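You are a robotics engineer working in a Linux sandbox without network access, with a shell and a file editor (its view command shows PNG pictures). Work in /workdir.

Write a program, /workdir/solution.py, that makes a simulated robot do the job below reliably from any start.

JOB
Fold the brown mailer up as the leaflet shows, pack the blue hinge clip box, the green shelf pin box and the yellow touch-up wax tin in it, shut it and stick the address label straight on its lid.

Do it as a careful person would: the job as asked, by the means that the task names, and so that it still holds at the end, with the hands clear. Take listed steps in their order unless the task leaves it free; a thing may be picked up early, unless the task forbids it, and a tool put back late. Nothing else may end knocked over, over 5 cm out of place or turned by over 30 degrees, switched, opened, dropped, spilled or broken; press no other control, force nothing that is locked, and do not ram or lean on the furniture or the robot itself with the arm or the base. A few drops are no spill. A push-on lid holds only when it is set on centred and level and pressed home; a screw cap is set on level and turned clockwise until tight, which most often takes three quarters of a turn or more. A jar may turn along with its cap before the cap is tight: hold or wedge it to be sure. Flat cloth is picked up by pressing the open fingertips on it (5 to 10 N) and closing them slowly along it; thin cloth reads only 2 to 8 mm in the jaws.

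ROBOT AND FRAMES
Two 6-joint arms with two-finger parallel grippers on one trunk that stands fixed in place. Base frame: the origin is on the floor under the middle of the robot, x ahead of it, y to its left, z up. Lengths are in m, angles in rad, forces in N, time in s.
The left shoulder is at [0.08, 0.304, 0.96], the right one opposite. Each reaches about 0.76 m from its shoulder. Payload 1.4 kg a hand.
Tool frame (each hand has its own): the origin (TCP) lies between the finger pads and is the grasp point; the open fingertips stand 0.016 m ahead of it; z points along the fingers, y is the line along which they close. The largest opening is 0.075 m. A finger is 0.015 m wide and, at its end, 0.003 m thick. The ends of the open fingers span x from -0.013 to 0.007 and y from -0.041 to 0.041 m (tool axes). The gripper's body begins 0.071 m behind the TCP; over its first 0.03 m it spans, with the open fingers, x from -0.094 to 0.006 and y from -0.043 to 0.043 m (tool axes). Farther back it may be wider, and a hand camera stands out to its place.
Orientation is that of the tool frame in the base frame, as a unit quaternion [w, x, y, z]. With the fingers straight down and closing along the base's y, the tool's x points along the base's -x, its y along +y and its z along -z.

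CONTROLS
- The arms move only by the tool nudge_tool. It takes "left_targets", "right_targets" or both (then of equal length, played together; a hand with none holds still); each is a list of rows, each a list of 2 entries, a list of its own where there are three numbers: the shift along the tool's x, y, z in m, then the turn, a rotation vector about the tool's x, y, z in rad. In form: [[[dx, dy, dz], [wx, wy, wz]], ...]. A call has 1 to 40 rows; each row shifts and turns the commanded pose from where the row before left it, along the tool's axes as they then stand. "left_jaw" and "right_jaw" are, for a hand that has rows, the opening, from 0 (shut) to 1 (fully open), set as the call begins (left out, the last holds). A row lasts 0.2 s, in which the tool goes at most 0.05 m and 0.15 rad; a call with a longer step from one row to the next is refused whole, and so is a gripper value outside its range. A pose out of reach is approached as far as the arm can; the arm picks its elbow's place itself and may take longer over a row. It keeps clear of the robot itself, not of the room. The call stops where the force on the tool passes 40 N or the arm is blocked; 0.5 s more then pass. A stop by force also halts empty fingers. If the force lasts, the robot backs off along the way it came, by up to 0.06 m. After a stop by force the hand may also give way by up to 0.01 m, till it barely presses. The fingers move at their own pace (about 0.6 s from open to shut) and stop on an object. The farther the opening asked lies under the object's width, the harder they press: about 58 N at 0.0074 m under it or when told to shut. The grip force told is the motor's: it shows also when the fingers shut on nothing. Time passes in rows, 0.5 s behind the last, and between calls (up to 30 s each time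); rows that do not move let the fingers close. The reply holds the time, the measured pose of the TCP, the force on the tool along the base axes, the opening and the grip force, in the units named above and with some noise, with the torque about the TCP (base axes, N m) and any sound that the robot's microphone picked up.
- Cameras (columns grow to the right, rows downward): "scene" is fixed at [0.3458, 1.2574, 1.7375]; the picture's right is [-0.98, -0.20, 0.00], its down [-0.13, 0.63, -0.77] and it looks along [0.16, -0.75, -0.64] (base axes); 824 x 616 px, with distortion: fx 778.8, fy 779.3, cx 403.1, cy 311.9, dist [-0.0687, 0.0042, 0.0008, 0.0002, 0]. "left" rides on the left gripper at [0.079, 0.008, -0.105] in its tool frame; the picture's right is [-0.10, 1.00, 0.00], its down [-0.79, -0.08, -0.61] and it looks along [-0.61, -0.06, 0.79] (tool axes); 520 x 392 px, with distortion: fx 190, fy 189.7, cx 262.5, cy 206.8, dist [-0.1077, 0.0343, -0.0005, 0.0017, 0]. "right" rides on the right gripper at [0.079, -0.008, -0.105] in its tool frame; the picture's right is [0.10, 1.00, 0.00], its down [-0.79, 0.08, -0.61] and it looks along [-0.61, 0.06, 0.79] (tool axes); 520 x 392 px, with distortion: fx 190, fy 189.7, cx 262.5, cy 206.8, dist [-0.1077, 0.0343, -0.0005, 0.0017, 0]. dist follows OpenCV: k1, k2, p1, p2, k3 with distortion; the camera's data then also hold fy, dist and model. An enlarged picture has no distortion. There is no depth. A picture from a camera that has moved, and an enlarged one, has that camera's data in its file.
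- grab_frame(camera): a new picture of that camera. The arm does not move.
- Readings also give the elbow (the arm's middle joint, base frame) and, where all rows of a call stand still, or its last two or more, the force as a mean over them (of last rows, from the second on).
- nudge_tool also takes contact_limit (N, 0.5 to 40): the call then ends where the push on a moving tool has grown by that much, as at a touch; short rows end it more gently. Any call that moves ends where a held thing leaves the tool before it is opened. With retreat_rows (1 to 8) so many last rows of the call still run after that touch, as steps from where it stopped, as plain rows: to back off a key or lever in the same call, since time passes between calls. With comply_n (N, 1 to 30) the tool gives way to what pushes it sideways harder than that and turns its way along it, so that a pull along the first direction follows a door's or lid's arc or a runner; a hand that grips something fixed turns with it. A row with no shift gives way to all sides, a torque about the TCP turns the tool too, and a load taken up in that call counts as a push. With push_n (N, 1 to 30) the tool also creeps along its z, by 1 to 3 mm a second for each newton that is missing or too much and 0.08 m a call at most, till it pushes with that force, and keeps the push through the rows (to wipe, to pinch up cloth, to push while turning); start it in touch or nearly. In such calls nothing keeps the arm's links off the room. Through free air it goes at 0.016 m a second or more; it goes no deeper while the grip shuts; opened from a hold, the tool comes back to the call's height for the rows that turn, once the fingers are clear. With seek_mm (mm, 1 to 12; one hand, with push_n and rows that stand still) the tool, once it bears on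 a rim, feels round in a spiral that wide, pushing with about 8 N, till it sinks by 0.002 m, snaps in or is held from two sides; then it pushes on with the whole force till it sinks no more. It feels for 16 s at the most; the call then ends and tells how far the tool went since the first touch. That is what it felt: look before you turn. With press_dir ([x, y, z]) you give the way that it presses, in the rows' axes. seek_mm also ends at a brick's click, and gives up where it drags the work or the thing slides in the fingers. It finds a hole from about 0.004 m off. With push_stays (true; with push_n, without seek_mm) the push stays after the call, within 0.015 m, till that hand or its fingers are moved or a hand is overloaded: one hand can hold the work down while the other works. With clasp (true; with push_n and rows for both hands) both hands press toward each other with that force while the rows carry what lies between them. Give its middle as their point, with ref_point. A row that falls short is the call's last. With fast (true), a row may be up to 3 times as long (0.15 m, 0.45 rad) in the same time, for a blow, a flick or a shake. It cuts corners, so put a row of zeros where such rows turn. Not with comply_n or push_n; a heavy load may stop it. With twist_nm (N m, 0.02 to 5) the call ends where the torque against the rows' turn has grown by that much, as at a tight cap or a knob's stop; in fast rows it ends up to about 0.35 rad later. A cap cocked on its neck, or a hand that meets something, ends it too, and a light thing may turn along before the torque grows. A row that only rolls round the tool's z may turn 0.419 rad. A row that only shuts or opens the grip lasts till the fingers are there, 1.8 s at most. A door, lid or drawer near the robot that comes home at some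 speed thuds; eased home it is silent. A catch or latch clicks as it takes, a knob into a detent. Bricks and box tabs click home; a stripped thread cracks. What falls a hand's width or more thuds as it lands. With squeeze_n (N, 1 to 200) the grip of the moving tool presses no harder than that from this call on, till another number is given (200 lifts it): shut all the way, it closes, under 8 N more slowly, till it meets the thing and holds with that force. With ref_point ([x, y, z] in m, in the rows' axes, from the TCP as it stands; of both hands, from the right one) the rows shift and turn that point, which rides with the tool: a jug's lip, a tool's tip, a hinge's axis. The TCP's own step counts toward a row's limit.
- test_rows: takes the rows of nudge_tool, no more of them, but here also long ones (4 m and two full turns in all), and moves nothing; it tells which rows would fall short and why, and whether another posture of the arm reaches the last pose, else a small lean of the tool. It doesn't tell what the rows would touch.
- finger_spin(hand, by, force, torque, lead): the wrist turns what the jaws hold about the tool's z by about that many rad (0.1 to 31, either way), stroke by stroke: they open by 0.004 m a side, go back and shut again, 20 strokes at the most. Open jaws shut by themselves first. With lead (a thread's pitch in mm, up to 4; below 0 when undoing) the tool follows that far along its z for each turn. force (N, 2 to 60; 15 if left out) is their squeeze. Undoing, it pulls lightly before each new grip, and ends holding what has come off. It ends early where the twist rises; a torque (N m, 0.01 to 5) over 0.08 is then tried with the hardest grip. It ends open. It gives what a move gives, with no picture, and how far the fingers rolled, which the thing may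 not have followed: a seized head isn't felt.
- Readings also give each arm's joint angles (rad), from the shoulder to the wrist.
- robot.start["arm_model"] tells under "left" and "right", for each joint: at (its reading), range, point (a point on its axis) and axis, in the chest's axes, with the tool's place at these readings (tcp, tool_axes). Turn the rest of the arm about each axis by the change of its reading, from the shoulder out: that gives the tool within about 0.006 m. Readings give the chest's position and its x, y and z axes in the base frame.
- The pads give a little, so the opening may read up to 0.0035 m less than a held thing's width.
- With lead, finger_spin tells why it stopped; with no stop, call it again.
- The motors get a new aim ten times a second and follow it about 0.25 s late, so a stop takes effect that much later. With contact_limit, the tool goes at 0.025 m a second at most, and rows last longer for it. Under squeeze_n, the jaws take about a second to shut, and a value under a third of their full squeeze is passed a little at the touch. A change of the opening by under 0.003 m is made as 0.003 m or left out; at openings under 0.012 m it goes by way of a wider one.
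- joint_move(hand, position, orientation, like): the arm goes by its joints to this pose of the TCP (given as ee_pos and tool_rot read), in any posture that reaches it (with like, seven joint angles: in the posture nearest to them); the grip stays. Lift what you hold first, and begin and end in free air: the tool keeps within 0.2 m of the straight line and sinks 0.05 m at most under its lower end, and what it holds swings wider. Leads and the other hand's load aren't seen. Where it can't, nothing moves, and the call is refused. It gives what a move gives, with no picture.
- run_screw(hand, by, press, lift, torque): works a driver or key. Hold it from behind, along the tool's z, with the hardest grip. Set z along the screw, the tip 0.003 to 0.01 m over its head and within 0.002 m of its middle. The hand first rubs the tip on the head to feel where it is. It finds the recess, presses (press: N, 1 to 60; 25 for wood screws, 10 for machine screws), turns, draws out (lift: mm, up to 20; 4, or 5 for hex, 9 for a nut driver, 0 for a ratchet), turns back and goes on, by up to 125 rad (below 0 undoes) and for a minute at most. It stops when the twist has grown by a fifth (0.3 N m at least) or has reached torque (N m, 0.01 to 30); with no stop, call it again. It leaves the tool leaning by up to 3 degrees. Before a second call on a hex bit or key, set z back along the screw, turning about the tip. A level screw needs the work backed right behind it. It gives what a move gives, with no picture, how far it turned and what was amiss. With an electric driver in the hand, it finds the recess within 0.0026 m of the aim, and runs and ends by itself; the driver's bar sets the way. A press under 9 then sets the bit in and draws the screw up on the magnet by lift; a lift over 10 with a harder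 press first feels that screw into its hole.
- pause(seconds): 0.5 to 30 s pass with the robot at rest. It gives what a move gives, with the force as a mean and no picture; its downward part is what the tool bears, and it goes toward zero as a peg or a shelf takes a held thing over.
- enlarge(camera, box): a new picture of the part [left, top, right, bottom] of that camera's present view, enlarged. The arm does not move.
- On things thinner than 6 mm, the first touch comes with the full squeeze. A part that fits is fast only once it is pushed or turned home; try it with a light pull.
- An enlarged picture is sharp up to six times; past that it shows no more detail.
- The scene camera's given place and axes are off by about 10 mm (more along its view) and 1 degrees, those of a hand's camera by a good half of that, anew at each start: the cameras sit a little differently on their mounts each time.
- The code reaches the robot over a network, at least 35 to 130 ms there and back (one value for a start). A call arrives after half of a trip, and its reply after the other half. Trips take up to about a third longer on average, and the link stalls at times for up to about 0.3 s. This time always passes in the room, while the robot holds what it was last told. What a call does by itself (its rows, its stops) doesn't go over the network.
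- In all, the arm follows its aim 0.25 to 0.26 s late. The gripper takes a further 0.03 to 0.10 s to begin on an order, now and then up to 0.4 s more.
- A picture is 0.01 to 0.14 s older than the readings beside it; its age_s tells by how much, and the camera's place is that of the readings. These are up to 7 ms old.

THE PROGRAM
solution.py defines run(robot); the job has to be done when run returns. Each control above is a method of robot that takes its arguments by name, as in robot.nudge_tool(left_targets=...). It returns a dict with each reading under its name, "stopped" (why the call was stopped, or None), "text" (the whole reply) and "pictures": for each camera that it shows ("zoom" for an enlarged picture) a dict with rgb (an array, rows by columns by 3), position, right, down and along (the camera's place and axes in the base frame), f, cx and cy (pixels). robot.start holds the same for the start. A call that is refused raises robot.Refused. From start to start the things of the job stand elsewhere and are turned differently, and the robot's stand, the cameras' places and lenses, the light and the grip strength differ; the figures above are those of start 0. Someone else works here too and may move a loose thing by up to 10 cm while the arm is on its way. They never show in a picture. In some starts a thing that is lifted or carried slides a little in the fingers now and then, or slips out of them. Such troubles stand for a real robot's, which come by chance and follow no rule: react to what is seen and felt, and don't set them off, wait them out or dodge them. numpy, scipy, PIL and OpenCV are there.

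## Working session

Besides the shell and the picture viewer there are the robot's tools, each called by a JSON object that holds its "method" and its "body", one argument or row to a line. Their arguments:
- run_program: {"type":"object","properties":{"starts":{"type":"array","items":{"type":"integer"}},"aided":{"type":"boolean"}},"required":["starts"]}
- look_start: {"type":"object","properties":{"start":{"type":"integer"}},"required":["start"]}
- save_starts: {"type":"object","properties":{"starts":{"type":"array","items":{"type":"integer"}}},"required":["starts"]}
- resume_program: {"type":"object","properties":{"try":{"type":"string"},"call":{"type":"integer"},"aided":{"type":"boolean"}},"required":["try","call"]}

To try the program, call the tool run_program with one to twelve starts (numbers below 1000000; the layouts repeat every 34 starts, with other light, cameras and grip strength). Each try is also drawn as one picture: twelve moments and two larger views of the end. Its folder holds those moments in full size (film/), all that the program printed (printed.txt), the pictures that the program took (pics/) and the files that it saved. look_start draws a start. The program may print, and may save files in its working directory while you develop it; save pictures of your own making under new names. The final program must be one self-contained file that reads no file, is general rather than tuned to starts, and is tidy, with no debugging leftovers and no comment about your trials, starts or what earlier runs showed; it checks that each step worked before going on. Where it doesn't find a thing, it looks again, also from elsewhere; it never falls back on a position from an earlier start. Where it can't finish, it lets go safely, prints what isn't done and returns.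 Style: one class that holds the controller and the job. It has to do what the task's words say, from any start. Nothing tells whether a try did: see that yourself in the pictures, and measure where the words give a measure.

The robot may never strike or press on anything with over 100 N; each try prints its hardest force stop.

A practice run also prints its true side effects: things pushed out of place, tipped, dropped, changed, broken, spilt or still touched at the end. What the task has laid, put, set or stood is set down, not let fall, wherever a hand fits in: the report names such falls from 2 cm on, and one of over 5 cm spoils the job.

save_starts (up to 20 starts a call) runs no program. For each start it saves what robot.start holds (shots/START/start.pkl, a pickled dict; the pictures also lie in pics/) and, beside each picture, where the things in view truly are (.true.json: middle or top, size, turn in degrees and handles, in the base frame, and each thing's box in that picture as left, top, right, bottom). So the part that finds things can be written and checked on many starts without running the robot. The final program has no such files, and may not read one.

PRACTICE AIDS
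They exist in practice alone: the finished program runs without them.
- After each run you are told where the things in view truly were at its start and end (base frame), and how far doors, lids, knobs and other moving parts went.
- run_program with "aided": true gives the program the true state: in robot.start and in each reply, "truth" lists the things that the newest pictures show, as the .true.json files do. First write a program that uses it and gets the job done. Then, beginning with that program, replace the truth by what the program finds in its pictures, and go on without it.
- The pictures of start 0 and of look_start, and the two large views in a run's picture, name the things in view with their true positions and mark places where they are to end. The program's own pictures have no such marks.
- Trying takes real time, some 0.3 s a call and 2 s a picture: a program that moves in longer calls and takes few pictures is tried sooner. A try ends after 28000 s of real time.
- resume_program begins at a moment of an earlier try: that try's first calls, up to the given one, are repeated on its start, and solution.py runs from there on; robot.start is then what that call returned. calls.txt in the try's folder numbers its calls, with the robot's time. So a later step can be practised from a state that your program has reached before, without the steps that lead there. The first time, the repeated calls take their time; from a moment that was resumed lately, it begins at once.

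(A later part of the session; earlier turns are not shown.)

```bash
cd /workdir; cat src/c_vision.py src/c_zplan.py
```

```text
# ---------------------------------------------------------------- pictures

WIDTHS = (12, 9, 6, 4, 3, 2, 1.5, 1.5)


def make_view(picture):
    """A picture with its camera, its log brightness and colours, and where it shows the dark hands."""
    rgb = picture['rgb']
    told = pose(nearest_rotation(np.column_stack([picture[k] for k in ('right', 'down', 'along')])),
                picture['position'])
    log = np.log(cv2.GaussianBlur(rgb.astype(np.float32), (0, 0), 0.7) + 4)
    bright = log.mean(2)
    brown = cv2.GaussianBlur(log[..., 0] - 0.5 * log[..., 1] - 0.5 * log[..., 2], (0, 0), 0.7)
    level, block = np.percentile(bright, 75), np.ones((7, 7), np.uint8)
    dark = ((bright < level - 0.85) & (brown < np.percentile(brown, 75) - 0.08)) | (bright < level - 1.3)
    dark = cv2.dilate(cv2.morphologyEx(np.uint8(dark), cv2.MORPH_OPEN, block), block)
    return SimpleNamespace(
        rgb=rgb, told=told, prior=told, pose=told, size=np.array(rgb.shape[1::-1]),
        focal=np.array([picture['f'], picture.get('fy', picture['f'])]), centre=np.array([picture['cx'], picture['cy']]),
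        dist=np.array(picture.get('dist', np.zeros(5)), float), layers=np.dstack([bright, brown, np.float32(dark)]),
        red=log[..., 0] - log[..., 1], green=log[..., 1] - log[..., 2])


def project(view, points):
    d = (np.asarray(points, float) - view.pose[:3, 3]) @ view.pose[:3, :3]
    depth = np.maximum(d[..., 2], 1e-3)
    x, y = d[..., 0] / depth, d[..., 1] / depth
    k1, k2, p1, p2, _ = view.dist
    r2 = np.minimum(x * x + y * y, 6)
    g = 1 + k1 * r2 + k2 * r2 * r2
    return np.stack([x * g + 2 * p1 * x * y + p2 * (r2 + 2 * x * x),
                     y * g + p1 * (r2 + 2 * y * y) + 2 * p2 * x * y], -1) * view.focal + view.centre


def in_picture(view, uv, margin=4):
    return ((uv > margin) & (uv < view.size - 1 - margin)).all(-1)


def sample(image, uv, fill=1):
    flat = np.clip(uv, -1e4, 1e4).astype(np.float32).reshape(uv.shape[0], -1, 2)
    out = cv2.remap(image, flat[..., 0], flat[..., 1], cv2.INTER_LINEAR, borderValue=(fill,) * 4)
    return out.reshape(uv.shape[:-1] + image.shape[2:])


def level_grid(x_range, y_range, z, cell):
    """Points of a level plane, rows along x and columns along y."""
    x, y = np.meshgrid(np.arange(*x_range, cell), np.arange(*y_range, cell), indexing='ij')
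    return np.dstack([x, y, np.full_like(x, z)])


def blank_candidates(view, count=10, cell=0.005):
    """Poses at which the flat blank's outline lies best on the steps from bench colour to card colour."""
    grid = level_grid((-0.05, 0.95), (-0.55, 0.65), BENCH, cell)
    layers = sample(view.layers, project(view, grid))
    seen = np.float32(layers[..., 2] < 0.05)
    weight = cv2.GaussianBlur(seen, (0, 0), 1.2)
    brown = cv2.GaussianBlur(layers[..., 1] * seen, (0, 0), 1.2) / (weight + 1e-3)
    slope = np.dstack(np.gradient(brown)) * (weight > 0.6)[..., None]
    slope = cv2.GaussianBlur(slope / np.hypot(np.linalg.norm(slope, axis=2), 0.008)[..., None], (0, 0), 1.2)
    cut = RIMS.kind == CUT
    middle, outward = (RIMS.a + RIMS.b)[cut] / 2, RIMS.outward[cut]
    spectra = [np.fft.rfft2(slope[..., i]) for i in range(2)]
    headings, scores = np.arange(-180, 180, 5), []
    for heading in headings:
        R = turn_z(heading)[:2, :2]
        stamp = np.zeros(slope.shape)
        np.add.at(stamp, tuple((np.round(middle @ R.T / cell).astype(int) % slope.shape[:2]).T), -outward @ R.T)
        scores.append(np.fft.irfft2(sum(spectra[i] * np.conj(np.fft.rfft2(stamp[..., i])) for i in range(2)),
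                                    slope.shape[:2]))
    scores = np.array(scores)
    scores[:, (np.abs(grid[..., 0] - 0.43) > 0.27) | (np.abs(grid[..., 1] - 0.06) > 0.36)] = -np.inf
    found = []
    for _ in range(count):
        k, i, j = np.unravel_index(scores.argmax(), scores.shape)
        found.append(on_bench(*grid[i, j, :2], headings[k]))
        scores[np.abs(wrap(headings - headings[k])) < 8, max(i - 3, 0):i + 4, max(j - 3, 0):j + 4] = -np.inf
    return found


def visible_rims(view, frames):
    """The rim pieces that the view shows: index, ends, kind and on which side alone card lies, if on one."""
    eye, M = view.pose[:3, 3], frames[RIMS.panel]
    to_eye = np.einsum('nji,nj->ni', M[:, :3, :3], eye - M[:, :3, 3])
    to_eye -= np.c_[(RIMS.a + RIMS.b) / 2, np.full(len(M), CARD / 2)]
    from_above, facing = to_eye[:, 2] > 0, (to_eye[:, :2] * RIMS.outward).sum(1) > 0
    bent = (M[:, :3, 2] * frames[RIMS.beyond][:, :3, 2]).sum(1) < np.cos(np.radians(12))
    kind = np.where((RIMS.kind == CREASE) & bent, FOLD, RIMS.kind)
    steep = np.abs(to_eye[:, 2]) / np.linalg.norm(to_eye, axis=1)
    kind = np.where((kind == CUT) & ((to_eye[:, :2] * RIMS.outward).sum(1) > 2 * np.abs(to_eye[:, 2])), FLUTES, kind)
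    height = np.where(kind == FLUTES, CARD / 2, np.where(from_above ^ (facing & (kind == CUT)), CARD, 0))
    a, b = (np.einsum('nij,nj->ni', M[:, :3, :3], np.c_[end, height]) + M[:, :3, 3] for end in (RIMS.a, RIMS.b))
    middle = (a + b) / 2
    k = np.nonzero(in_picture(view, project(view, a)) & in_picture(view, project(view, b))
                   & ((middle - eye) @ view.pose[:3, 2] > 0.03) & ((kind != CREASE) | (RIMS.beyond < RIMS.panel))
                   & ((steep > 0.06) | (kind == FLUTES)))[0]
    k = k[~behind_card(middle[k], eye, frames)]
    ray = middle[k] - eye
    aside = np.cross(b[k] - a[k], ray)
    aside *= (0.018 * np.linalg.norm(ray, axis=1) / np.linalg.norm(aside, axis=1))[:, None]
    card = behind_card(eye + 3 * np.r_[ray + aside, ray - aside], eye, frames).reshape(2, -1).astype(int)
    return k, a[k], b[k], kind[k], card[0] - card[1]


def edge_strength(view, a, b, kind, side, reach):
    """How much each line across a rim piece looks like that rim, pixel by pixel, and whether it is in the clear."""
    ua, ub = project(view, a), project(view, b)
    length = np.linalg.norm(ub - ua, axis=1)
    normal = (ub - ua)[:, ::-1] * [1, -1] / np.maximum(length, 1e-6)[:, None]
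    uv = (ua[:, None, None] + (ub - ua)[:, None, None] * np.linspace(0.1, 0.9, 5)[:, None, None]
          + normal[:, None, None] * np.arange(-reach - 3, reach + 4)[:, None])
    samples = sample(view.layers, uv)
    bright, brown, dark = np.moveaxis(samples.mean(1), 2, 0)
    rough = np.abs(np.diff(samples[..., 0], 2, axis=1)).mean(1)
    ripple = rough[:, 3:-3] - np.maximum(rough[:, 6:], rough[:, :-6])
    step = np.abs(bright[:, 4:-2] - bright[:, 2:-4])
    colour = (brown[:, 4:-2] - brown[:, 2:-4]) * side[:, None]
    groove = (bright[:, 6:] + bright[:, :-6]) / 2 - (bright[:, 2:-4] + bright[:, 3:-3] + bright[:, 4:-2]) / 3

    def level(x):
        return np.maximum(x, 0) / (1 + np.maximum(x, 0))
    kind = kind[:, None]
    strength = np.select([kind == FLUTES, side[:, None] != 0, (kind == CREASE) | (kind == SLIT)],
                         [level(np.maximum(groove / 0.07, ripple / 0.05)), 0.6 * level(colour / 0.02) + 0.4 * level(step / 0.08), level(groove / 0.03)],
                         level(step / 0.06))
    return strength, dark[:, 3:-3] < 0.1, normal, np.clip(length / 6, 0.2, 1.5)


def fit_mailer(views, box, angles, free=None, box_slack=(0.01, 0.05), camera_slack=(0.002, 0.006),
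               widths=WIDTHS):
    """Moves the box, the free creases (name: slack in degrees) and the cameras till the rims lie on the edges seen."""
    free, angles = free or {}, dict(angles)
    first = 3 + len(free)
    slack = np.r_[box_slack[0], box_slack, np.radians(list(free.values())),
                  np.tile(np.repeat(camera_slack, 3), len(views))]
    moved = np.zeros(len(slack))
    result = SimpleNamespace(box=box, angles=angles, score=0, count=0, poses=[v.prior for v in views])
    for view in views:
        view.pose = view.prior
    for width in widths:
        local, reach, parts = panel_frames(angles), int(2.5 * width + 2), []
        frames = np.array([box @ local[n] for n in NAMES])
        for i, view in enumerate(views):
            k, a, b, kind, side = visible_rims(view, frames)
            if len(k) < 3:
                continue
            strength, clear, normal, weight = edge_strength(view, a, b, kind, side, reach)
            P = (a + b) / 2
            G = np.stack([((project(view, P + e) - project(view, P)) * normal).sum(1) for e in np.eye(3) * 1e-4], 1) * 1e4
            J = np.zeros((len(k), len(slack)))
            J[:, :2], J[:, 2] = G[:, :2], np.cross(P - box[:3, 3], G)[:, 2]
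            for c, name in enumerate(free):
                M, panel = box @ local[name], PANELS[name]
                lever = np.cross(P - apply(M, [*panel.point, CARD / 2]), G)
                J[:, 3 + c] = CARRIES[name][RIMS.panel[k]] * (lever @ M[:3, :3] @ [*panel.axis, 0])
            J[:, first + 6 * i:first + 6 * i + 6] = -np.c_[G, np.cross(P - view.pose[:3, 3], G)]
            parts.append((J, strength ** 2 * clear, weight, clear[:, reach], k))
        if not parts:
            return result
        J, strength, weight, clear, k = (np.concatenate(x) for x in zip(*parts))
        offsets, step = np.arange(-reach, reach + 1), np.zeros(len(slack))
        for _ in range(6):
            near = np.exp(-0.5 * ((offsets - (J @ step)[:, None]) / width) ** 2)
            mass = (strength * near).sum(1)
            target = (strength * near * offsets).sum(1) / (mass + 1e-9)
            w = weight * mass / (mass + 0.03 * near.sum(1) + 0.1) / (width ** 2 + 1) / 2
            information = J.T @ (w[:, None] * J) + np.diag(slack ** -2.0)
            step = np.linalg.solve(information, J.T @ (w * target) - moved / slack ** 2)
        moved += step
        box = pose(rexp(UP * step[2]) @ box[:3, :3], box[:3, 3] + [*step[:2], 0])
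        for c, name in enumerate(free):
            angles[name] = angles.get(name, 0) + np.degrees(step[3 + c])
        for view, c in zip(views, step[first:].reshape(-1, 6)):
            view.pose = pose(rexp(c[3:]) @ view.pose[:3, :3], view.pose[:3, 3] + c[:3])
    hit = np.sqrt((strength * (np.abs(offsets - (J @ step)[:, None]) < 1.6)).max(1))
    weight = weight * clear
    result.box, result.poses, result.covariance = box, [v.pose for v in views], np.linalg.inv(information)
    result.score, result.count = (hit * weight).sum() / (weight.sum() + 5), weight.sum()
    result.hit, result.weight, result.panel = hit, weight, RIMS.panel[k]
    return result


def evidence(fit):
    return (fit.score - 0.3) * fit.count


def scan_crease(views, box, angles, name, span, step=2.5):
    """The angles within the span at which the rims that this crease carries lie best on edges, best first."""
    tried = np.arange(span[0], span[1] + 1, step)
    support = np.zeros(len(tried))
    for i, angle in enumerate(tried):
        local = panel_frames({**angles, name: angle})
        frames = np.array([box @ local[n] for n in NAMES])
        for view in views:
            _, a, b, kind, side = visible_rims(view, frames)
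            if len(a):
                strength, clear, _, weight = edge_strength(view, a, b, kind, side, 2)
                support[i] += (((strength * clear).max(1) - 0.33) * weight * clear[:, 2]).sum()
    padded = np.r_[-np.inf, support, -np.inf]
    peaks = np.nonzero((support >= padded[:-2]) & (support >= padded[2:]))[0]
    return tried[peaks[np.argsort(-support[peaks])]]


def measure_mailer(views, box, angles, spans, guess=(), slack=(0.008, 0.06)):
    """The box's pose and the angles of the creases named, each of which lies near its guess or anywhere in its span."""
    free, angles = {**dict.fromkeys(guess, 6), **dict.fromkeys(spans, 12)}, {**angles, **dict(guess)}
    best = max((fit_mailer(views, box, angles, free, slack, widths=WIDTHS[first:]) for first in (0, 3, 5)), key=evidence)
    for name, span in [*spans.items()] * min(len(spans), 2):
        for view, placed in zip(views, best.poses):
            view.pose = placed
        fits = [fit_mailer(views, best.box, {**best.angles, name: angle}, free, slack, widths=(2, 1.5, 1.5))
                for angle in scan_crease(views, best.box, best.angles, name, span)[:2]]
        best = max([best] + fits, key=evidence)
    return best


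def search_mailer(views, box, angles):
    """The pose of the partly folded mailer, anywhere within a hand's breadth of where it was."""
    shifts = [(x, y) for x in np.arange(-0.1, 0.11, 0.025) for y in np.arange(-0.1, 0.11, 0.025) if np.hypot(x, y) < 0.115]
    starts = [pose(p=[*shift, 0]) @ box @ pose(turn_z(turn)) for shift in shifts for turn in (0, -20, 20)]
    fits = [fit_mailer(views, start, angles, None, (0.03, 0.25), widths=(12, 7, 4, 1.5)) for start in starts]
    return max(fits, key=evidence).box


def shows_items(views, box):
    """Whether blue or green is to be seen through the top of the box."""
    top = apply(box, level_grid((-0.08, 0.08), (-0.045, 0.045), LID_Z, 0.003))
    return any((sample(colour_share(view, colour), project(view, top), 0) > 0.5).mean() > 0.03
               for view in views for colour in ('blue', 'green'))


def locate_blank(view):
    """The flat blank anywhere in a view whose camera is known only roughly."""
    fits = [fit_mailer([view], box, {}, box_slack=(0.03, 0.15), camera_slack=(0.012, 0.05),
                       widths=(9, 7, 5, 4, 3, 2, 1.5, 1.5)) for box in blank_candidates(view)]
    return max(fits, key=evidence)


def climb(score, start, steps, rounds):
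    """A pattern search for the highest score, with steps that are halved in each round."""
    x, best = np.array(start, float), score(start)
    for scale in 0.5 ** np.arange(rounds):
        for _ in range(12):
            tried = [x + way * scale * step for step in np.diag(steps) for way in (1, -1)]
            scores = [score(t) for t in tried]
            if max(scores) <= best:
                break
            x, best = tried[int(np.argmax(scores))], max(scores)
    return x, best


def along_outline(corners, step):
    """Evenly spread points on the convex outline of plane points, and the outward normals there."""
    a = cv2.convexHull(np.float32(corners))[:, 0]
    d = np.roll(a, -1, 0) - a
    length = np.linalg.norm(d, axis=1)
    ends = np.cumsum(length)
    at = (np.arange(step) + 0.5) / step * ends[-1]
    k = np.searchsorted(ends, at)
    way = d[k] / length[k, None]
    return a[k] + way * (at - ends[k] + length[k])[:, None], way[:, ::-1] * [1, -1]


def colour_share(view, colour):
    """From 0 to 1, how much each pixel has of an item's colour."""
    r, g = view.red, view.green
    value = {'blue': np.minimum(-r - g, -2 * r), 'green': np.minimum(-2 * r, g - r),
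             'yellow': np.minimum(g - 1.5 * r, g + 2 * r - 0.3)}[colour]
    return np.clip((value - 0.12) / 0.4, 0, 1)


def item_layers(view, item):
    """The share of the item's colour, and where something dark may hide the item."""
    share = colour_share(view, item.colour)
    return np.dstack([share, view.layers[..., 2] * (cv2.dilate(share, np.ones((9, 9))) < 0.5)])


def item_contrast(view, layers, item, place, reach):
    """How well the item's outline at this place parts its colour from the rest, within so many pixels."""
    points, normals = along_outline(project(view, apply(place, item.corners)), 72)
    across = sample(layers, points[:, None] + normals[:, None] * reach * np.array([-1, -0.4, 0.4, 1])[:, None])
    clear = across[..., 1].max(1) < 0.3
    return ((across[..., 0] @ [0.5, 0.5, -0.5, -0.5]) * clear).sum() / (clear.sum() + 0.35 * (~clear).sum())


def locate_item(view, item, near=None, floor=BENCH):
    """Where the item's outline lies best on its colour: its pose, the score and its size in pixels."""
    layers = item_layers(view, item)
    span = ((0.1, 0.8), (-0.45, 0.8)) if near is None else [(c - 0.13, c + 0.13) for c in near[:2]]
    grid = level_grid(*span, floor + 0.8 * item.size[2], 0.004)
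    seen = sample(layers, project(view, grid), 0)[..., 0] * ((grid - view.pose[:3, 3]) @ view.pose[:3, 2] > 0.03)
    blobs = cv2.GaussianBlur(np.float32(seen), (0, 0), 4) - 0.8 * cv2.GaussianBlur(np.float32(seen), (0, 0), 12)

    def placed(x):
        return pose(turn_z(x[2]), [x[0], x[1], floor])

    def contrast(reach):
        return lambda x: item_contrast(view, layers, item, placed(x), reach)

    found = SimpleNamespace(pose=None, score=0, pixels=0)
    for _ in range(3):
        i, j = np.unravel_index(blobs.argmax(), blobs.shape)
        if blobs[i, j] < 0.08:
            break
        blobs[max(i - 12, 0):i + 13, max(j - 12, 0):j + 13] = 0
        pixels = item.size[1] * view.focal[0] / np.linalg.norm(grid[i, j] - view.pose[:3, 3])
        x, _ = max((climb(contrast(pixels / 5), [*grid[i, j, :2], heading], (0.006, 0.006, 12), 2)
                    for heading in ((0,) if item.round else (0, 45, 90, 135))), key=lambda result: result[1])
        x, score = climb(contrast(max(3, pixels / 12)), x, (0.002, 0.002, 4), 4)
        if score > found.score:
            found = SimpleNamespace(pose=placed(x), score=score, pixels=pixels)
    return found


def locate_label(view, z=FEEDER[2] + BENCH):
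    """Where the bright label lies on the feeder's dark top: its pose and the score."""
    cell, bright, warmth = 0.004, view.layers[..., 0], view.red + view.green
    grid = level_grid((0.15, 0.85), (-0.6, 0.1), z, cell)
    level, uv = np.percentile(bright, 75), project(view, grid)
    uv[(grid - view.pose[:3, 3]) @ view.pose[:3, 2] < 0.03] = -9
    white = np.clip(bright - level + 0.6, 0, 0.7) / 0.7 * np.clip((np.percentile(warmth, 80) - warmth - 0.05) / 0.15, 0, 1)
    white = cv2.morphologyEx(sample(np.float32(white), uv, 0), cv2.MORPH_CLOSE, np.ones((3, 3)))
    dark = sample(np.float32(np.clip((level - 0.2 - bright) / 0.45, 0, 1)), uv, 0.5)

    def least(plan, heading, spots, size):
        smooth = cv2.blur(plan, (size, size))
        shifts = np.array(spots) @ turn_z(heading)[:2, :2].T / cell
        return np.min([np.roll(smooth, -np.round(shift).astype(int), (0, 1)) for shift in shifts], 0)

    headings = np.arange(-180, 180, 6)
    inside = [(x, y) for x in (-0.018, 0.018) for y in (-0.025, 0, 0.028)]
    around = [(x, y) for x in (-0.044, 0.044) for y in (0.003, 0.03, 0.06, 0.085)] + [(0, 0.055), (0, 0.085)]
    scores = np.array([least(white, h, inside, 5) * least(dark, h, around, 3) for h in headings])
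    k, i, j = np.unravel_index(scores.argmax(), scores.shape)
    found = fit_label(view, pose(turn_z(headings[k]), grid[i, j]), True)
    found.score = scores.max() * (found.score > 0.2)
    return found


def fit_label(view, guess, on_feeder):
    """The pose near the guess at which the label's outline parts bright from dark best, and that contrast."""
    points, normals = along_outline([(sx * LABEL[0] / 2, sy * LABEL[1] / 2) for sx in (-1, 1) for sy in (-1, 1)], 140)
    backed = points[:, 1] > (-0.006 if on_feeder else -1)

    def placed(x):
        return pose(turn_z(x[2]), [x[0], x[1], guess[2, 3]])

    def contrast(x, reach):
        across = points[backed, None] + normals[backed, None] * reach * np.array([-1, -0.4, 0.4, 1])[:, None]
        levels = sample(view.layers[..., 0], project(view, apply(placed(x), np.pad(across, ((0, 0), (0, 0), (0, 1))))))
        return (np.exp(levels - 5.5) @ [0.5, 0.5, -0.5, -0.5]).mean()

    pixel = np.linalg.norm(guess[:3, 3] - view.pose[:3, 3]) / view.focal[0]
    x, _ = climb(lambda x: contrast(x, 0.008), [*guess[:2, 3], heading_of(guess)], (0.003, 0.003, 4), 2)
    x, score = climb(lambda x: contrast(x, max(0.003, 2 * pixel)), x, (0.001, 0.001, 2), 4)
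    return SimpleNamespace(pose=placed(x), score=score)


def bench_map(views, box):
    """For each cell of PLAN, whether one of the views shows the bench's wood or card there."""
    near = np.linalg.norm(PLAN - box[:3, 3] - [0.1, 0, 0], axis=2) < 0.35
    wood = np.zeros(near.shape, bool)
    for view in views:
        uv = project(view, PLAN)
        clear = (sample(view.layers, uv)[..., 2] < 0.05) & ((PLAN - view.pose[:3, 3]) @ view.pose[:3, 2] > 0.03)
        warmth = sample(view.red + view.green, uv)
        if (clear & near).sum() > 200:
            wood |= clear & (warmth > np.median(warmth[clear & near]) - 0.17)
    return wood


PLAN = level_grid((0.1, 0.85), (-0.55, 0.8), BENCH, 0.01)




# ---------------------------------------------------------------- room on the bench

# Patches of the box frame (X from, X to, Y from, Y to) that the card or a low hand takes up.
BLANK = ((-RIM_X, RIM_X, -0.057, 0.057), (-0.147, 0.147, -0.114, 0.2), (-WING_X, WING_X, 0.2, 0.276))
OPEN_SIDES = ((-RIM_X, RIM_X, -0.065, 0.065),)
ONE_SIDE_OPEN = ((-RIM_X, 0.1, -0.065, 0.065),)
WALL_WORK = ((-0.3, 0, -0.16, 0.2), (0, 0.19, -0.12, 0.04))
EAR_WORK = ((0, 0.31, -0.16, 0.16),)
RIGHT_WORK = EAR_WORK + ((0, 0.365, -0.18, 0.08),)
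LEFT_WORK = ((-0.31, 0, -0.09, 0.05), (0, 0.16, -0.2, 0.1))


def outline_of(M, size):
    corners = [(sx * size[0] / 2, sy * size[1] / 2) for sx in (-1, 1) for sy in (-1, 1)]
    return apply(M, np.pad(along_outline(corners, 48)[0], ((0, 0), (0, 1))))


def stages_of(route, count=12):
    return [between(a, b, u) for a, b in zip(route, route[1:]) for u in np.linspace(0, 1, count)] or route


def distances(points, boxes, patches):
    """How far each point lies from the nearest of the patches, with the box at any of these poses."""
    local, patches = np.array([apply(inverse(box), points)[:, :2] for box in boxes]), np.array(patches)[:, None, None]
    return np.linalg.norm(np.maximum(0, np.maximum(patches[..., ::2] - local, local - patches[..., 1::2])), axis=3).min((0, 1))


def plan_places(start, label, label_turn):
    """Where the mailer is to lie for its walls, right ears, right side and the rest, and its way to the first of these."""
    feeder = np.r_[outline_of(label @ pose(p=[0, FEEDER_BEHIND, 0]), FEEDER), outline_of(label, LABEL)]
    nearest = start[0, 3] - 0.04

    def first_clear(routes, patches, room=0.015):
        return max(routes, key=lambda route: min(room, distances(feeder, stages_of(route), patches).min()))

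    def place(x, heading, rate, least, most, patches):
        return first_clear([[on_bench(max(x, nearest), y, heading + rate * y)] for y in np.arange(least, most, 0.01)], patches)[0]
    walls = place(0.415, -87, 70, -0.02, 0.21, BLANK + WALL_WORK)
    right = place(0.42, -90, 30, walls[1, 3], 0.28, RIGHT_WORK)
    ears = right if right[1, 3] < 0.2 else place(0.42, -90, 40, walls[1, 3], 0.28, EAR_WORK)
    rest = place(0.44, label_turn, 0, -0.02, 0.15, LEFT_WORK)
    detours = [pose(p=[0, y, 0]) @ walls for y in np.arange(0, 0.1, 0.01)]
    routes = [[start, walls]] + [[start, pose(start[:3, :3], via[:3, 3]), via, walls] for via in detours]
    route = first_clear(routes, BLANK, min(0.012, distances(feeder, [start], BLANK).min() - 0.002))
    return SimpleNamespace(route=route, walls=walls, ears=ears, right=right, rest=rest)


def room_left(points, plan):
    """How far each point lies from all that the plan takes up."""
    return np.min([distances(points, stages_of(route), patches) for route, patches in (
        (plan.route, BLANK), ([plan.walls], WALL_WORK), ([plan.walls, plan.right], OPEN_SIDES),
        ([plan.right, plan.rest], ONE_SIDE_OPEN), ([plan.rest], LEFT_WORK))], 0)
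```

```bash
cd /workdir; cat src/d_control.py
```

```text
# Where the right hand holds the base down while a wall is folded: out, y and the fingers' attitude.
WALL_HOLDS = {'back wall': (-0.01, -0.03, (80, 46, 80)), 'front wall': (0.035, 0.026, (30, 23, 88))}
# The wall's angle, the ear's angle and the fingers' slant while a wall is turned up; last, where it is let go.
WALL_STAGES = {'back wall': ((0, 42, 0), (45, 36, 10), (72, 18, 30), (92, 0, 35), (98, -13, 39), (66, 2, 37)),
               'front wall': ((0, 42, -10), (35, 38, 20), (60, 24, 42), (88, 2, 52), (100, -11, 50), (68, 0, 55))}

# The pushing finger's attitude (toward, tilt, roll) by the angle of the flap that it pushes.
FRONT_PUSH = ((20, 65, 25, 90), (60, 60, 32, 90), (90, 58, 42, 85), (105, 55, 45, 55), (120, 52, 45, 15),
              (135, 50, 45, -10), (150, 45, 44, -20))
# The angles of a side's outer wall, top and inner wall that it may be left at.
ROLLED_SIDE = ((90, 80, 100), (58, 40, 65), (57, 54, 48))
RAISED_SIDE = ((50, 3, 9), (0, 4, 16))
# The lid's and the tuck flap's angles after a try to shut it.
OPEN_LID = ((18, 72), (2, 60), (36, 72), (54, 72))
# How the label may be taken: the camera's side, the fingers' skew and their tilt.
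LABEL_GRIPS = ((1, 0, 50), (-1, 0, 50), (1, 20, 50), (-1, -20, 50), (1, 20, 42), (-1, -20, 42), (1, 32, 42), (1, 20, 35))
ASIDE_TILTS = (25, 35, 12, 45, 0)
LABEL_LOOKOUTS = ((0.42, -0.27), (0.55, -0.3), (0.36, -0.15), (0.36, -0.4))
ITEM_LOOKOUTS = ((0.48, 0.4), (0.4, 0.55), (0.58, 0.3), (0.36, 0.25), (0.42, 0.05))


def scheduled(table, at):
    first, *others = np.transpose(table)
    return [np.interp(at, first, column) for column in others]


class Unfinished(Exception):
    """A step could not be done."""


class MailerJob:
    """The two arms' controller and the job that it does."""

    def __init__(self, robot):
        self.robot, self.reading = robot, robot.start
        self.arms = {}
        for hand in HANDS:
            model = arm_model(robot.start['arm_model'][hand], np.array(robot.start['chest position']))
            self.arms[hand] = SimpleNamespace(model=model, offset=np.zeros(6), mount=np.eye(4), jaw=1.0)
            self.adopt(hand)
        self.scene_error = np.eye(4)
        self.box, self.angles = None, dict.fromkeys(NAMES[1:], 0.0)
        self.sightings, self.survey, self.clicks = [], [], 0
        self.trouble, self.carrying = None, False
        self.places, self.label, self.plan, self.wood = {}, None, None, None

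    # ------------------------------------------------------------ moving

    def call(self, control, **arguments):
        reply = getattr(self.robot, control)(**arguments)
        if 'left_ee_pos' in reply:
            self.reading = reply
        self.clicks += sum(line.count('click') for line in reply['text'].splitlines() if line.startswith('heard'))
        return reply

    def read_joints(self, hand):
        return np.array(self.reading[f'{hand}_joint angles'])[JOINTS]

    def read_pose(self, hand):
        w, x, y, z = self.reading[f'{hand}_tool_rot']
        return pose(Rotation.from_quat([x, y, z, w]).as_matrix(), self.reading[f'{hand}_ee_pos'])

    def correction(self, hand, q, offset):
        """What turns a pose reckoned from the motors into the true one."""
        model = self.arms[hand].model
        return forward(model, q + offset)[0] @ inverse(forward(model, q)[0])

    def torques(self, hand):
        """The joints' outside load, from how far they stand off their command."""
        arm, q = self.arms[hand], self.read_joints(hand)
        return STIFFNESS * (solve_joints(arm.model, arm.sent, q)[0] - q - arm.lag)

    def true_pose(self, hand):
        offset = self.arms[hand].offset - FLEX * self.torques(hand)
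        return self.correction(hand, self.read_joints(hand), offset) @ self.read_pose(hand)

    def felt(self, hand):
        """The force with which the fingertip pushes."""
        M, J, _ = forward(self.arms[hand].model, self.read_joints(hand))
        J = J[:3] + np.cross(J[3:].T, M[:3, :3] @ TIP).T
        trust = 1 / (STIFFNESS * FRICTION_LAG)
        return np.linalg.lstsq(J.T * trust[:, None], trust * self.torques(hand), rcond=None)[0]

    def adopt(self, hand):
        """Takes the hand's present pose as its aim, as the robot does after a stop."""
        arm = self.arms[hand]
        arm.sent, arm.lag, arm.force, arm.adrift = self.read_pose(hand), np.zeros(6), np.zeros(6), True
        arm.aim, arm.q = self.true_pose(hand), self.read_joints(hand) + arm.offset

    def command_for(self, hand, aim, force):
        """The pose to ask for so that the soft, sticky joints bring the fingertip to the aim and push with the force.

        The force has six entries: its last three are a torque about the fingertip.
        """
        arm = self.arms[hand]
        q, _ = solve_joints(arm.model, aim, arm.q)
        arm.lag = np.clip(arm.lag + 4 * (q - arm.q), -FRICTION_LAG, FRICTION_LAG)
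        arm.q, arm.aim, arm.force = q, aim, force
        torque = forward(arm.model, q)[1].T @ np.r_[force[:3], force[3:] + np.cross(aim[:3, :3] @ TIP, force[:3])]
        asked = q - arm.offset + torque * (1 / STIFFNESS + FLEX) + arm.lag
        return forward(arm.model, np.clip(asked, arm.model.limits[:, 0] + 0.01, arm.model.limits[:, 1] - 0.01))[0]

    def go(self, paths, speed=0.22, jaws=None, still=0, **options):
        """Plays a path of poses, or of poses with forces, for each hand named. Tells whether it ran to its end."""
        jaws, steps = jaws or {}, {}
        for hand in {**paths, **jaws}:
            arm, path = self.arms[hand], paths.get(hand, [])
            path = [(w, []) if isinstance(w, np.ndarray) else w for w in [(arm.aim, arm.force), *path]]
            steps[hand] = [(M, np.pad(force, (0, 6 - len(force)))) for M, force in path]
        legs = max(2, *map(len, steps.values()))
        steps = {hand: s + s[-1:] * (legs - len(s)) for hand, s in steps.items()}
        commands = []
        for i in range(legs - 1):
            need = max(max(far / speed, turn / 0.68, np.linalg.norm(s[i + 1][1] - s[i][1]) / 20)
                       for s in steps.values() for far, turn in [gap(s[i][0], s[i + 1][0])])
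            count = max(1, int(np.ceil(need / 0.2 - 1e-6)))
            commands += [{hand: self.command_for(hand, between(s[i][0], s[i + 1][0], u), (1 - u) * s[i][1] + u * s[i + 1][1])
                          for hand, s in steps.items()} for u in np.arange(1, count + 1) / count]
        return self.send(commands + commands[-1:] * still, jaws, options)

    def in_rows(self, commands):
        """The commands with more put in between wherever a step is too long for one row."""
        rows, last = [], {hand: self.arms[hand].sent for hand in commands[0]}
        for wanted in commands:
            parts = max(int(max((far + 0.016 * turn) / 0.049, turn / 0.148)) + 1
                        for hand in wanted for far, turn in [gap(last[hand], wanted[hand])])
            rows += [{hand: between(last[hand], M, (k + 1) / parts) for hand, M in wanted.items()} for k in range(parts)]
            last = wanted
        return rows

    def send(self, commands, jaws, options):
        """Plays the commands. Where card coming off the fingers or a resting hand stops a call, the rest is played on."""
        for hand, jaw in jaws.items():
            self.arms[hand].jaw = float(np.clip(jaw, 0, 1))
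        orders, slips = {f'{hand}_jaw': self.arms[hand].jaw for hand in jaws}, 0
        while commands:
            commands, arguments = self.in_rows(commands), {**options, **orders}
            for hand in commands[0]:
                poses = [self.arms[hand].sent] + [row[hand] for row in commands[:40]]
                shifts = [inverse(a) @ b for a, b in zip(poses, poses[1:])]
                arguments[f'{hand}_targets'] = [[d[:3, 3].tolist(), rlog(d[:3, :3]).tolist()] for d in shifts]
                self.arms[hand].sent = poses[-1]
            reply, orders = self.call('nudge_tool', **arguments), {}
            self.trouble = reply['stopped'] or ('out of reach' if 'hand out of reach' in reply['text'] else None)
            if not self.trouble:
                commands = commands[40:]
                continue
            reset = [hand for hand in HANDS if reply['stopped'] or f'{hand} hand out of reach' in reply['text']]
            resting = {hand: self.arms[hand].sent for hand in reset if hand not in commands[0]}
            for hand in reset:
                self.arms[hand].sent, self.arms[hand].adrift = self.read_pose(hand), True
            row = re.search(r'stopped in row (\d+) \((\w+) hand', reply['text'])
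            if slips < 4 and (('left the tool' in self.trouble and not self.carrying) or (row and row[2] in resting)):
                slips += 1
                commands = [{**resting, **c} for c in commands[min(int(row[1]) if row else 1, len(commands)) - 1:]]
                continue
            for hand in commands[0]:
                sent = self.arms[hand].sent
                self.adopt(hand)
                self.arms[hand].sent = sent
            if resting:
                trouble = self.trouble
                self.send([resting], {}, {})
                self.trouble = trouble
            return False
        return True

    def anchor(self, hand):
        """In free air: gives the robot an absolute aim again after a stop has left it in doubt."""
        arm = self.arms[hand]
        if arm.adrift:
            x, y, z, w = Rotation.from_matrix(arm.sent[:3, :3]).as_quat().tolist()
            self.call('joint_move', hand=hand, position=arm.sent[:3, 3].tolist(), orientation=[w, x, y, z])
            arm.adrift = False

    def wait(self, seconds):
        self.call('pause', seconds=float(seconds))

    def within_reach(self, hand, aim):
        """The aim, leant away from the shoulder about its fingertip as far as the arm's length asks for."""
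        model, tip = self.arms[hand].model, apply(aim, TIP)
        across = np.cross(unit((tip - model.points[0]) * [1, 1, 0]), UP)
        q = model.at
        for _ in range(12):
            q, error = solve_joints(model, aim, np.where(np.arange(6) == 2, np.maximum(q, 0.7), q), 0.05)
            lack = 0.52 * (np.cos(q[2] / 2) - np.cos(STRAIGHTEST / 2)) + error
            if lack < 0.001:
                break
            aim = tip_at(tip, rexp(across * min(lack / 0.25, 0.15)) @ aim[:3, :3])
        return aim

    def settle(self, hands, most=10, rounds=3, close=0.002, along=(1, 1, 1)):
        """Takes up the load that keeps the fingertips off their aims. Tells how far off they still are."""
        counted = self.box[:3, :3] * along @ self.box[:3, :3].T
        for left in range(rounds, -1, -1):
            off = {hand: counted @ (apply(self.arms[hand].aim, TIP) - apply(self.true_pose(hand), TIP)) for hand in hands}
            worst = max(map(np.linalg.norm, off.values()))
            if worst < close or not left:
                return worst
            paths = {}
            for hand in hands:
                arm = self.arms[hand]
                M, J, _ = forward(arm.model, arm.q)
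                J = J[:3] + np.cross(J[3:].T, M[:3, :3] @ TIP).T
                more = np.pad(counted @ np.linalg.solve(J * (1 / STIFFNESS + FLEX) @ J.T, off[hand]), (0, 3))
                paths[hand] = [(arm.aim, np.clip(arm.force + more, np.minimum(arm.force, -most), np.maximum(arm.force, most)))]
            self.go(paths, still=1)

    # ------------------------------------------------------------ seeing

    def view_of(self, camera, picture):
        view = make_view(picture)
        view.camera = camera
        if camera in HANDS:
            view.q, view.sag = self.read_joints(camera), FLEX * self.torques(camera) * self.arms[camera].force.any()
        return self.corrected(view)

    def corrected(self, view):
        if view.camera in HANDS:
            arm = self.arms[view.camera]
            view.pose = view.prior = self.correction(view.camera, view.q, arm.offset - view.sag) @ view.told @ arm.mount
        else:
            view.pose = view.prior = self.scene_error @ view.told
        return view

    def look(self, camera):
        return self.view_of(camera, self.call('grab_frame', camera=camera)['pictures'][camera])

    def measure(self, views, box, spans, guesses):
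        """Takes up the box's pose and fold angles from the views, if one of the guesses fits them."""
        fit = max((measure_mailer(views, box, self.angles, spans or {}, guess) for guess in guesses), key=evidence)
        if fit.score > 0.45:
            self.box, self.angles = fit.box, fit.angles
        self.fit = fit
        return fit.score > 0.45

    def track(self, spans=None, cameras=HANDS, guesses=((),)):
        """Brings the box's pose and the angles of the creases named up to date from new pictures."""
        return self.measure([self.look(camera) for camera in cameras], self.box, spans, guesses)

    def watch(self, spans=None, cameras=HANDS, guesses=((),)):
        """Tracks the box; where it is not seen in its place, both hands look for it from above."""
        if self.track(spans, cameras, guesses):
            return
        for out, height in ((0.2, 0.22), (0.16, 0.26), (0.26, 0.2)):
            self.park(*HANDS)
            self.go({hand: [self.spot(hand, out, -0.06, height, 20, 15, 30)] for hand in HANDS}, still=2)
            views = [self.look(hand) for hand in HANDS]
            if self.measure(views, search_mailer(views, self.box, {**self.angles, **dict(guesses[0])}), spans, guesses):
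                self.park(*HANDS)
                self.track(spans, HANDS, guesses)
                return
        raise Unfinished('the mailer is not to be seen')

    def note_sighting(self, view, slack):
        """Measures where a hand's camera stands to the flat blank."""
        fit = fit_mailer([view], self.box, {}, box_slack=(1e-5, 1e-5), camera_slack=slack)
        if fit.score < 0.5:
            fit = locate_blank(view)
            view.prior = self.box @ inverse(fit.box) @ fit.poses[0]
            if gap(view.prior, view.told)[1] > 0.3:
                return
        else:
            view.prior = fit.poses[0]
        fit = fit_mailer([view], self.box, {}, box_slack=(1e-5, 1e-5), camera_slack=(0.05, 0.2), widths=(3, 2, 1.5, 1.5))
        if fit.score > 0.48 and fit.count > 60:
            lever = apply(view.pose, [0, 0, 0.15]) - view.pose[:3, 3]
            swing = np.block([[np.eye(3), np.cross(np.eye(3), lever).T * -1], [np.zeros((3, 3)), np.eye(3)]])
            doubt = fit.covariance[3:, 3:] + swing @ np.diag(np.repeat([0.0007, 0.002], 3) ** 2) @ swing.T
            self.sightings.append(SimpleNamespace(hand=view.camera, q=view.q, told=view.told, box=self.box, pose=view.pose,
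                                                  weight=np.linalg.inv(np.linalg.cholesky(doubt))))

    def solve_calibration(self):
        """Finds the joints' offsets, the cameras' mounting errors and the blank's pose that explain the sightings."""
        spread = np.r_[np.tile([0.01, 0.015, 0.02, 0.04, 0.04, 0.04, 0.006, 0.006, 0.008, 0.012, 0.012, 0.012], 2),
                       0.1, 0.1, 0.5]

        def unpack(x):
            hands = {hand: (p[:6], pose(rexp(p[9:]), p[6:9])) for hand, p in zip(HANDS, x[:24].reshape(2, 12))}
            return hands, pose(rexp(UP * x[26]) @ self.box[:3, :3], self.box[:3, 3] + [*x[24:26], 0])

        def misfits(x):
            hands, box = unpack(x)
            out = []
            for s in self.sightings:
                offset, mount = hands[s.hand]
                camera = s.box @ inverse(box) @ self.correction(s.hand, s.q, offset) @ s.told @ mount
                out.append(s.weight @ np.r_[camera[:3, 3] - s.pose[:3, 3], rlog(camera[:3, :3] @ s.pose[:3, :3].T)])
            return np.array(out)

        x = np.zeros(27)
        while self.sightings:
            x = least_squares(lambda x: np.r_[misfits(x).ravel(), x / spread], x, x_scale=spread, loss='soft_l1',
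                              f_scale=2, max_nfev=15, ftol=1e-4).x
            errors = np.linalg.norm(misfits(x), axis=1)
            if errors.max() < 7:
                break
            del self.sightings[errors.argmax()]
        hands, self.box = unpack(x)
        for hand, arm in self.arms.items():
            arm.q = arm.q - arm.offset + hands[hand][0]
            arm.offset, arm.mount = hands[hand]
            arm.aim = forward(arm.model, arm.q)[0]
        self.misfit = errors

    def find_blank(self, views):
        fits = [locate_blank(view) for view in views]
        support = [sum((g.score - 0.3) * g.count for g in fits if np.less(gap(f.box, g.box), (0.07, 0.2)).all())
                   + 0.1 * f.score * f.count for f in fits]
        best = fits[int(np.argmax(support))]
        return best.box if best.score > 0.48 and best.count > 100 else None

    def survey_pose(self, hand, middle, toward, tilt, roll, x, out, height):
        s = -SIDE[hand]
        R = axes(lean(-s * toward, tilt), turn_z(s * roll) @ [-1, 0, 0])
        return tip_at([x, middle + s * out, BENCH + height], R)

    def calibrate(self):
        self.box = self.find_blank([self.view_of(c, p) for c, p in self.robot.start['pictures'].items()])
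        x, middle = 0.41, np.clip(self.box[1, 3], -0.05, 0.1)
        for hand in HANDS:
            self.anchor(hand)
        stations = ((0, 10, 0, 0.03, 0.22, 0.22), (0, 0, -70, -0.03, 0.18, 0.15), (90, 35, -60, 0, 0.1, 0.12),
                    (90, 42, 0, 0.02, 0.08, 0.12), (0, 5, 25, 0.0, 0.12, 0.13), (20, 35, 0, 0.1, 0.11, 0.2),
                    (0, 10, -25, 0.03, 0.3, 0.2))
        for i, (toward, tilt, roll, dx, out, height) in enumerate(stations):
            self.go({hand: [self.survey_pose(hand, middle, toward, tilt, roll, x + dx, out, height)] for hand in HANDS},
                    still=2)
            for hand in HANDS:
                view = self.look(hand)
                self.survey.append(view)
                self.note_sighting(view, (0.015, 0.06) if i < 2 else (0.008, 0.03))
            self.solve_calibration()
```

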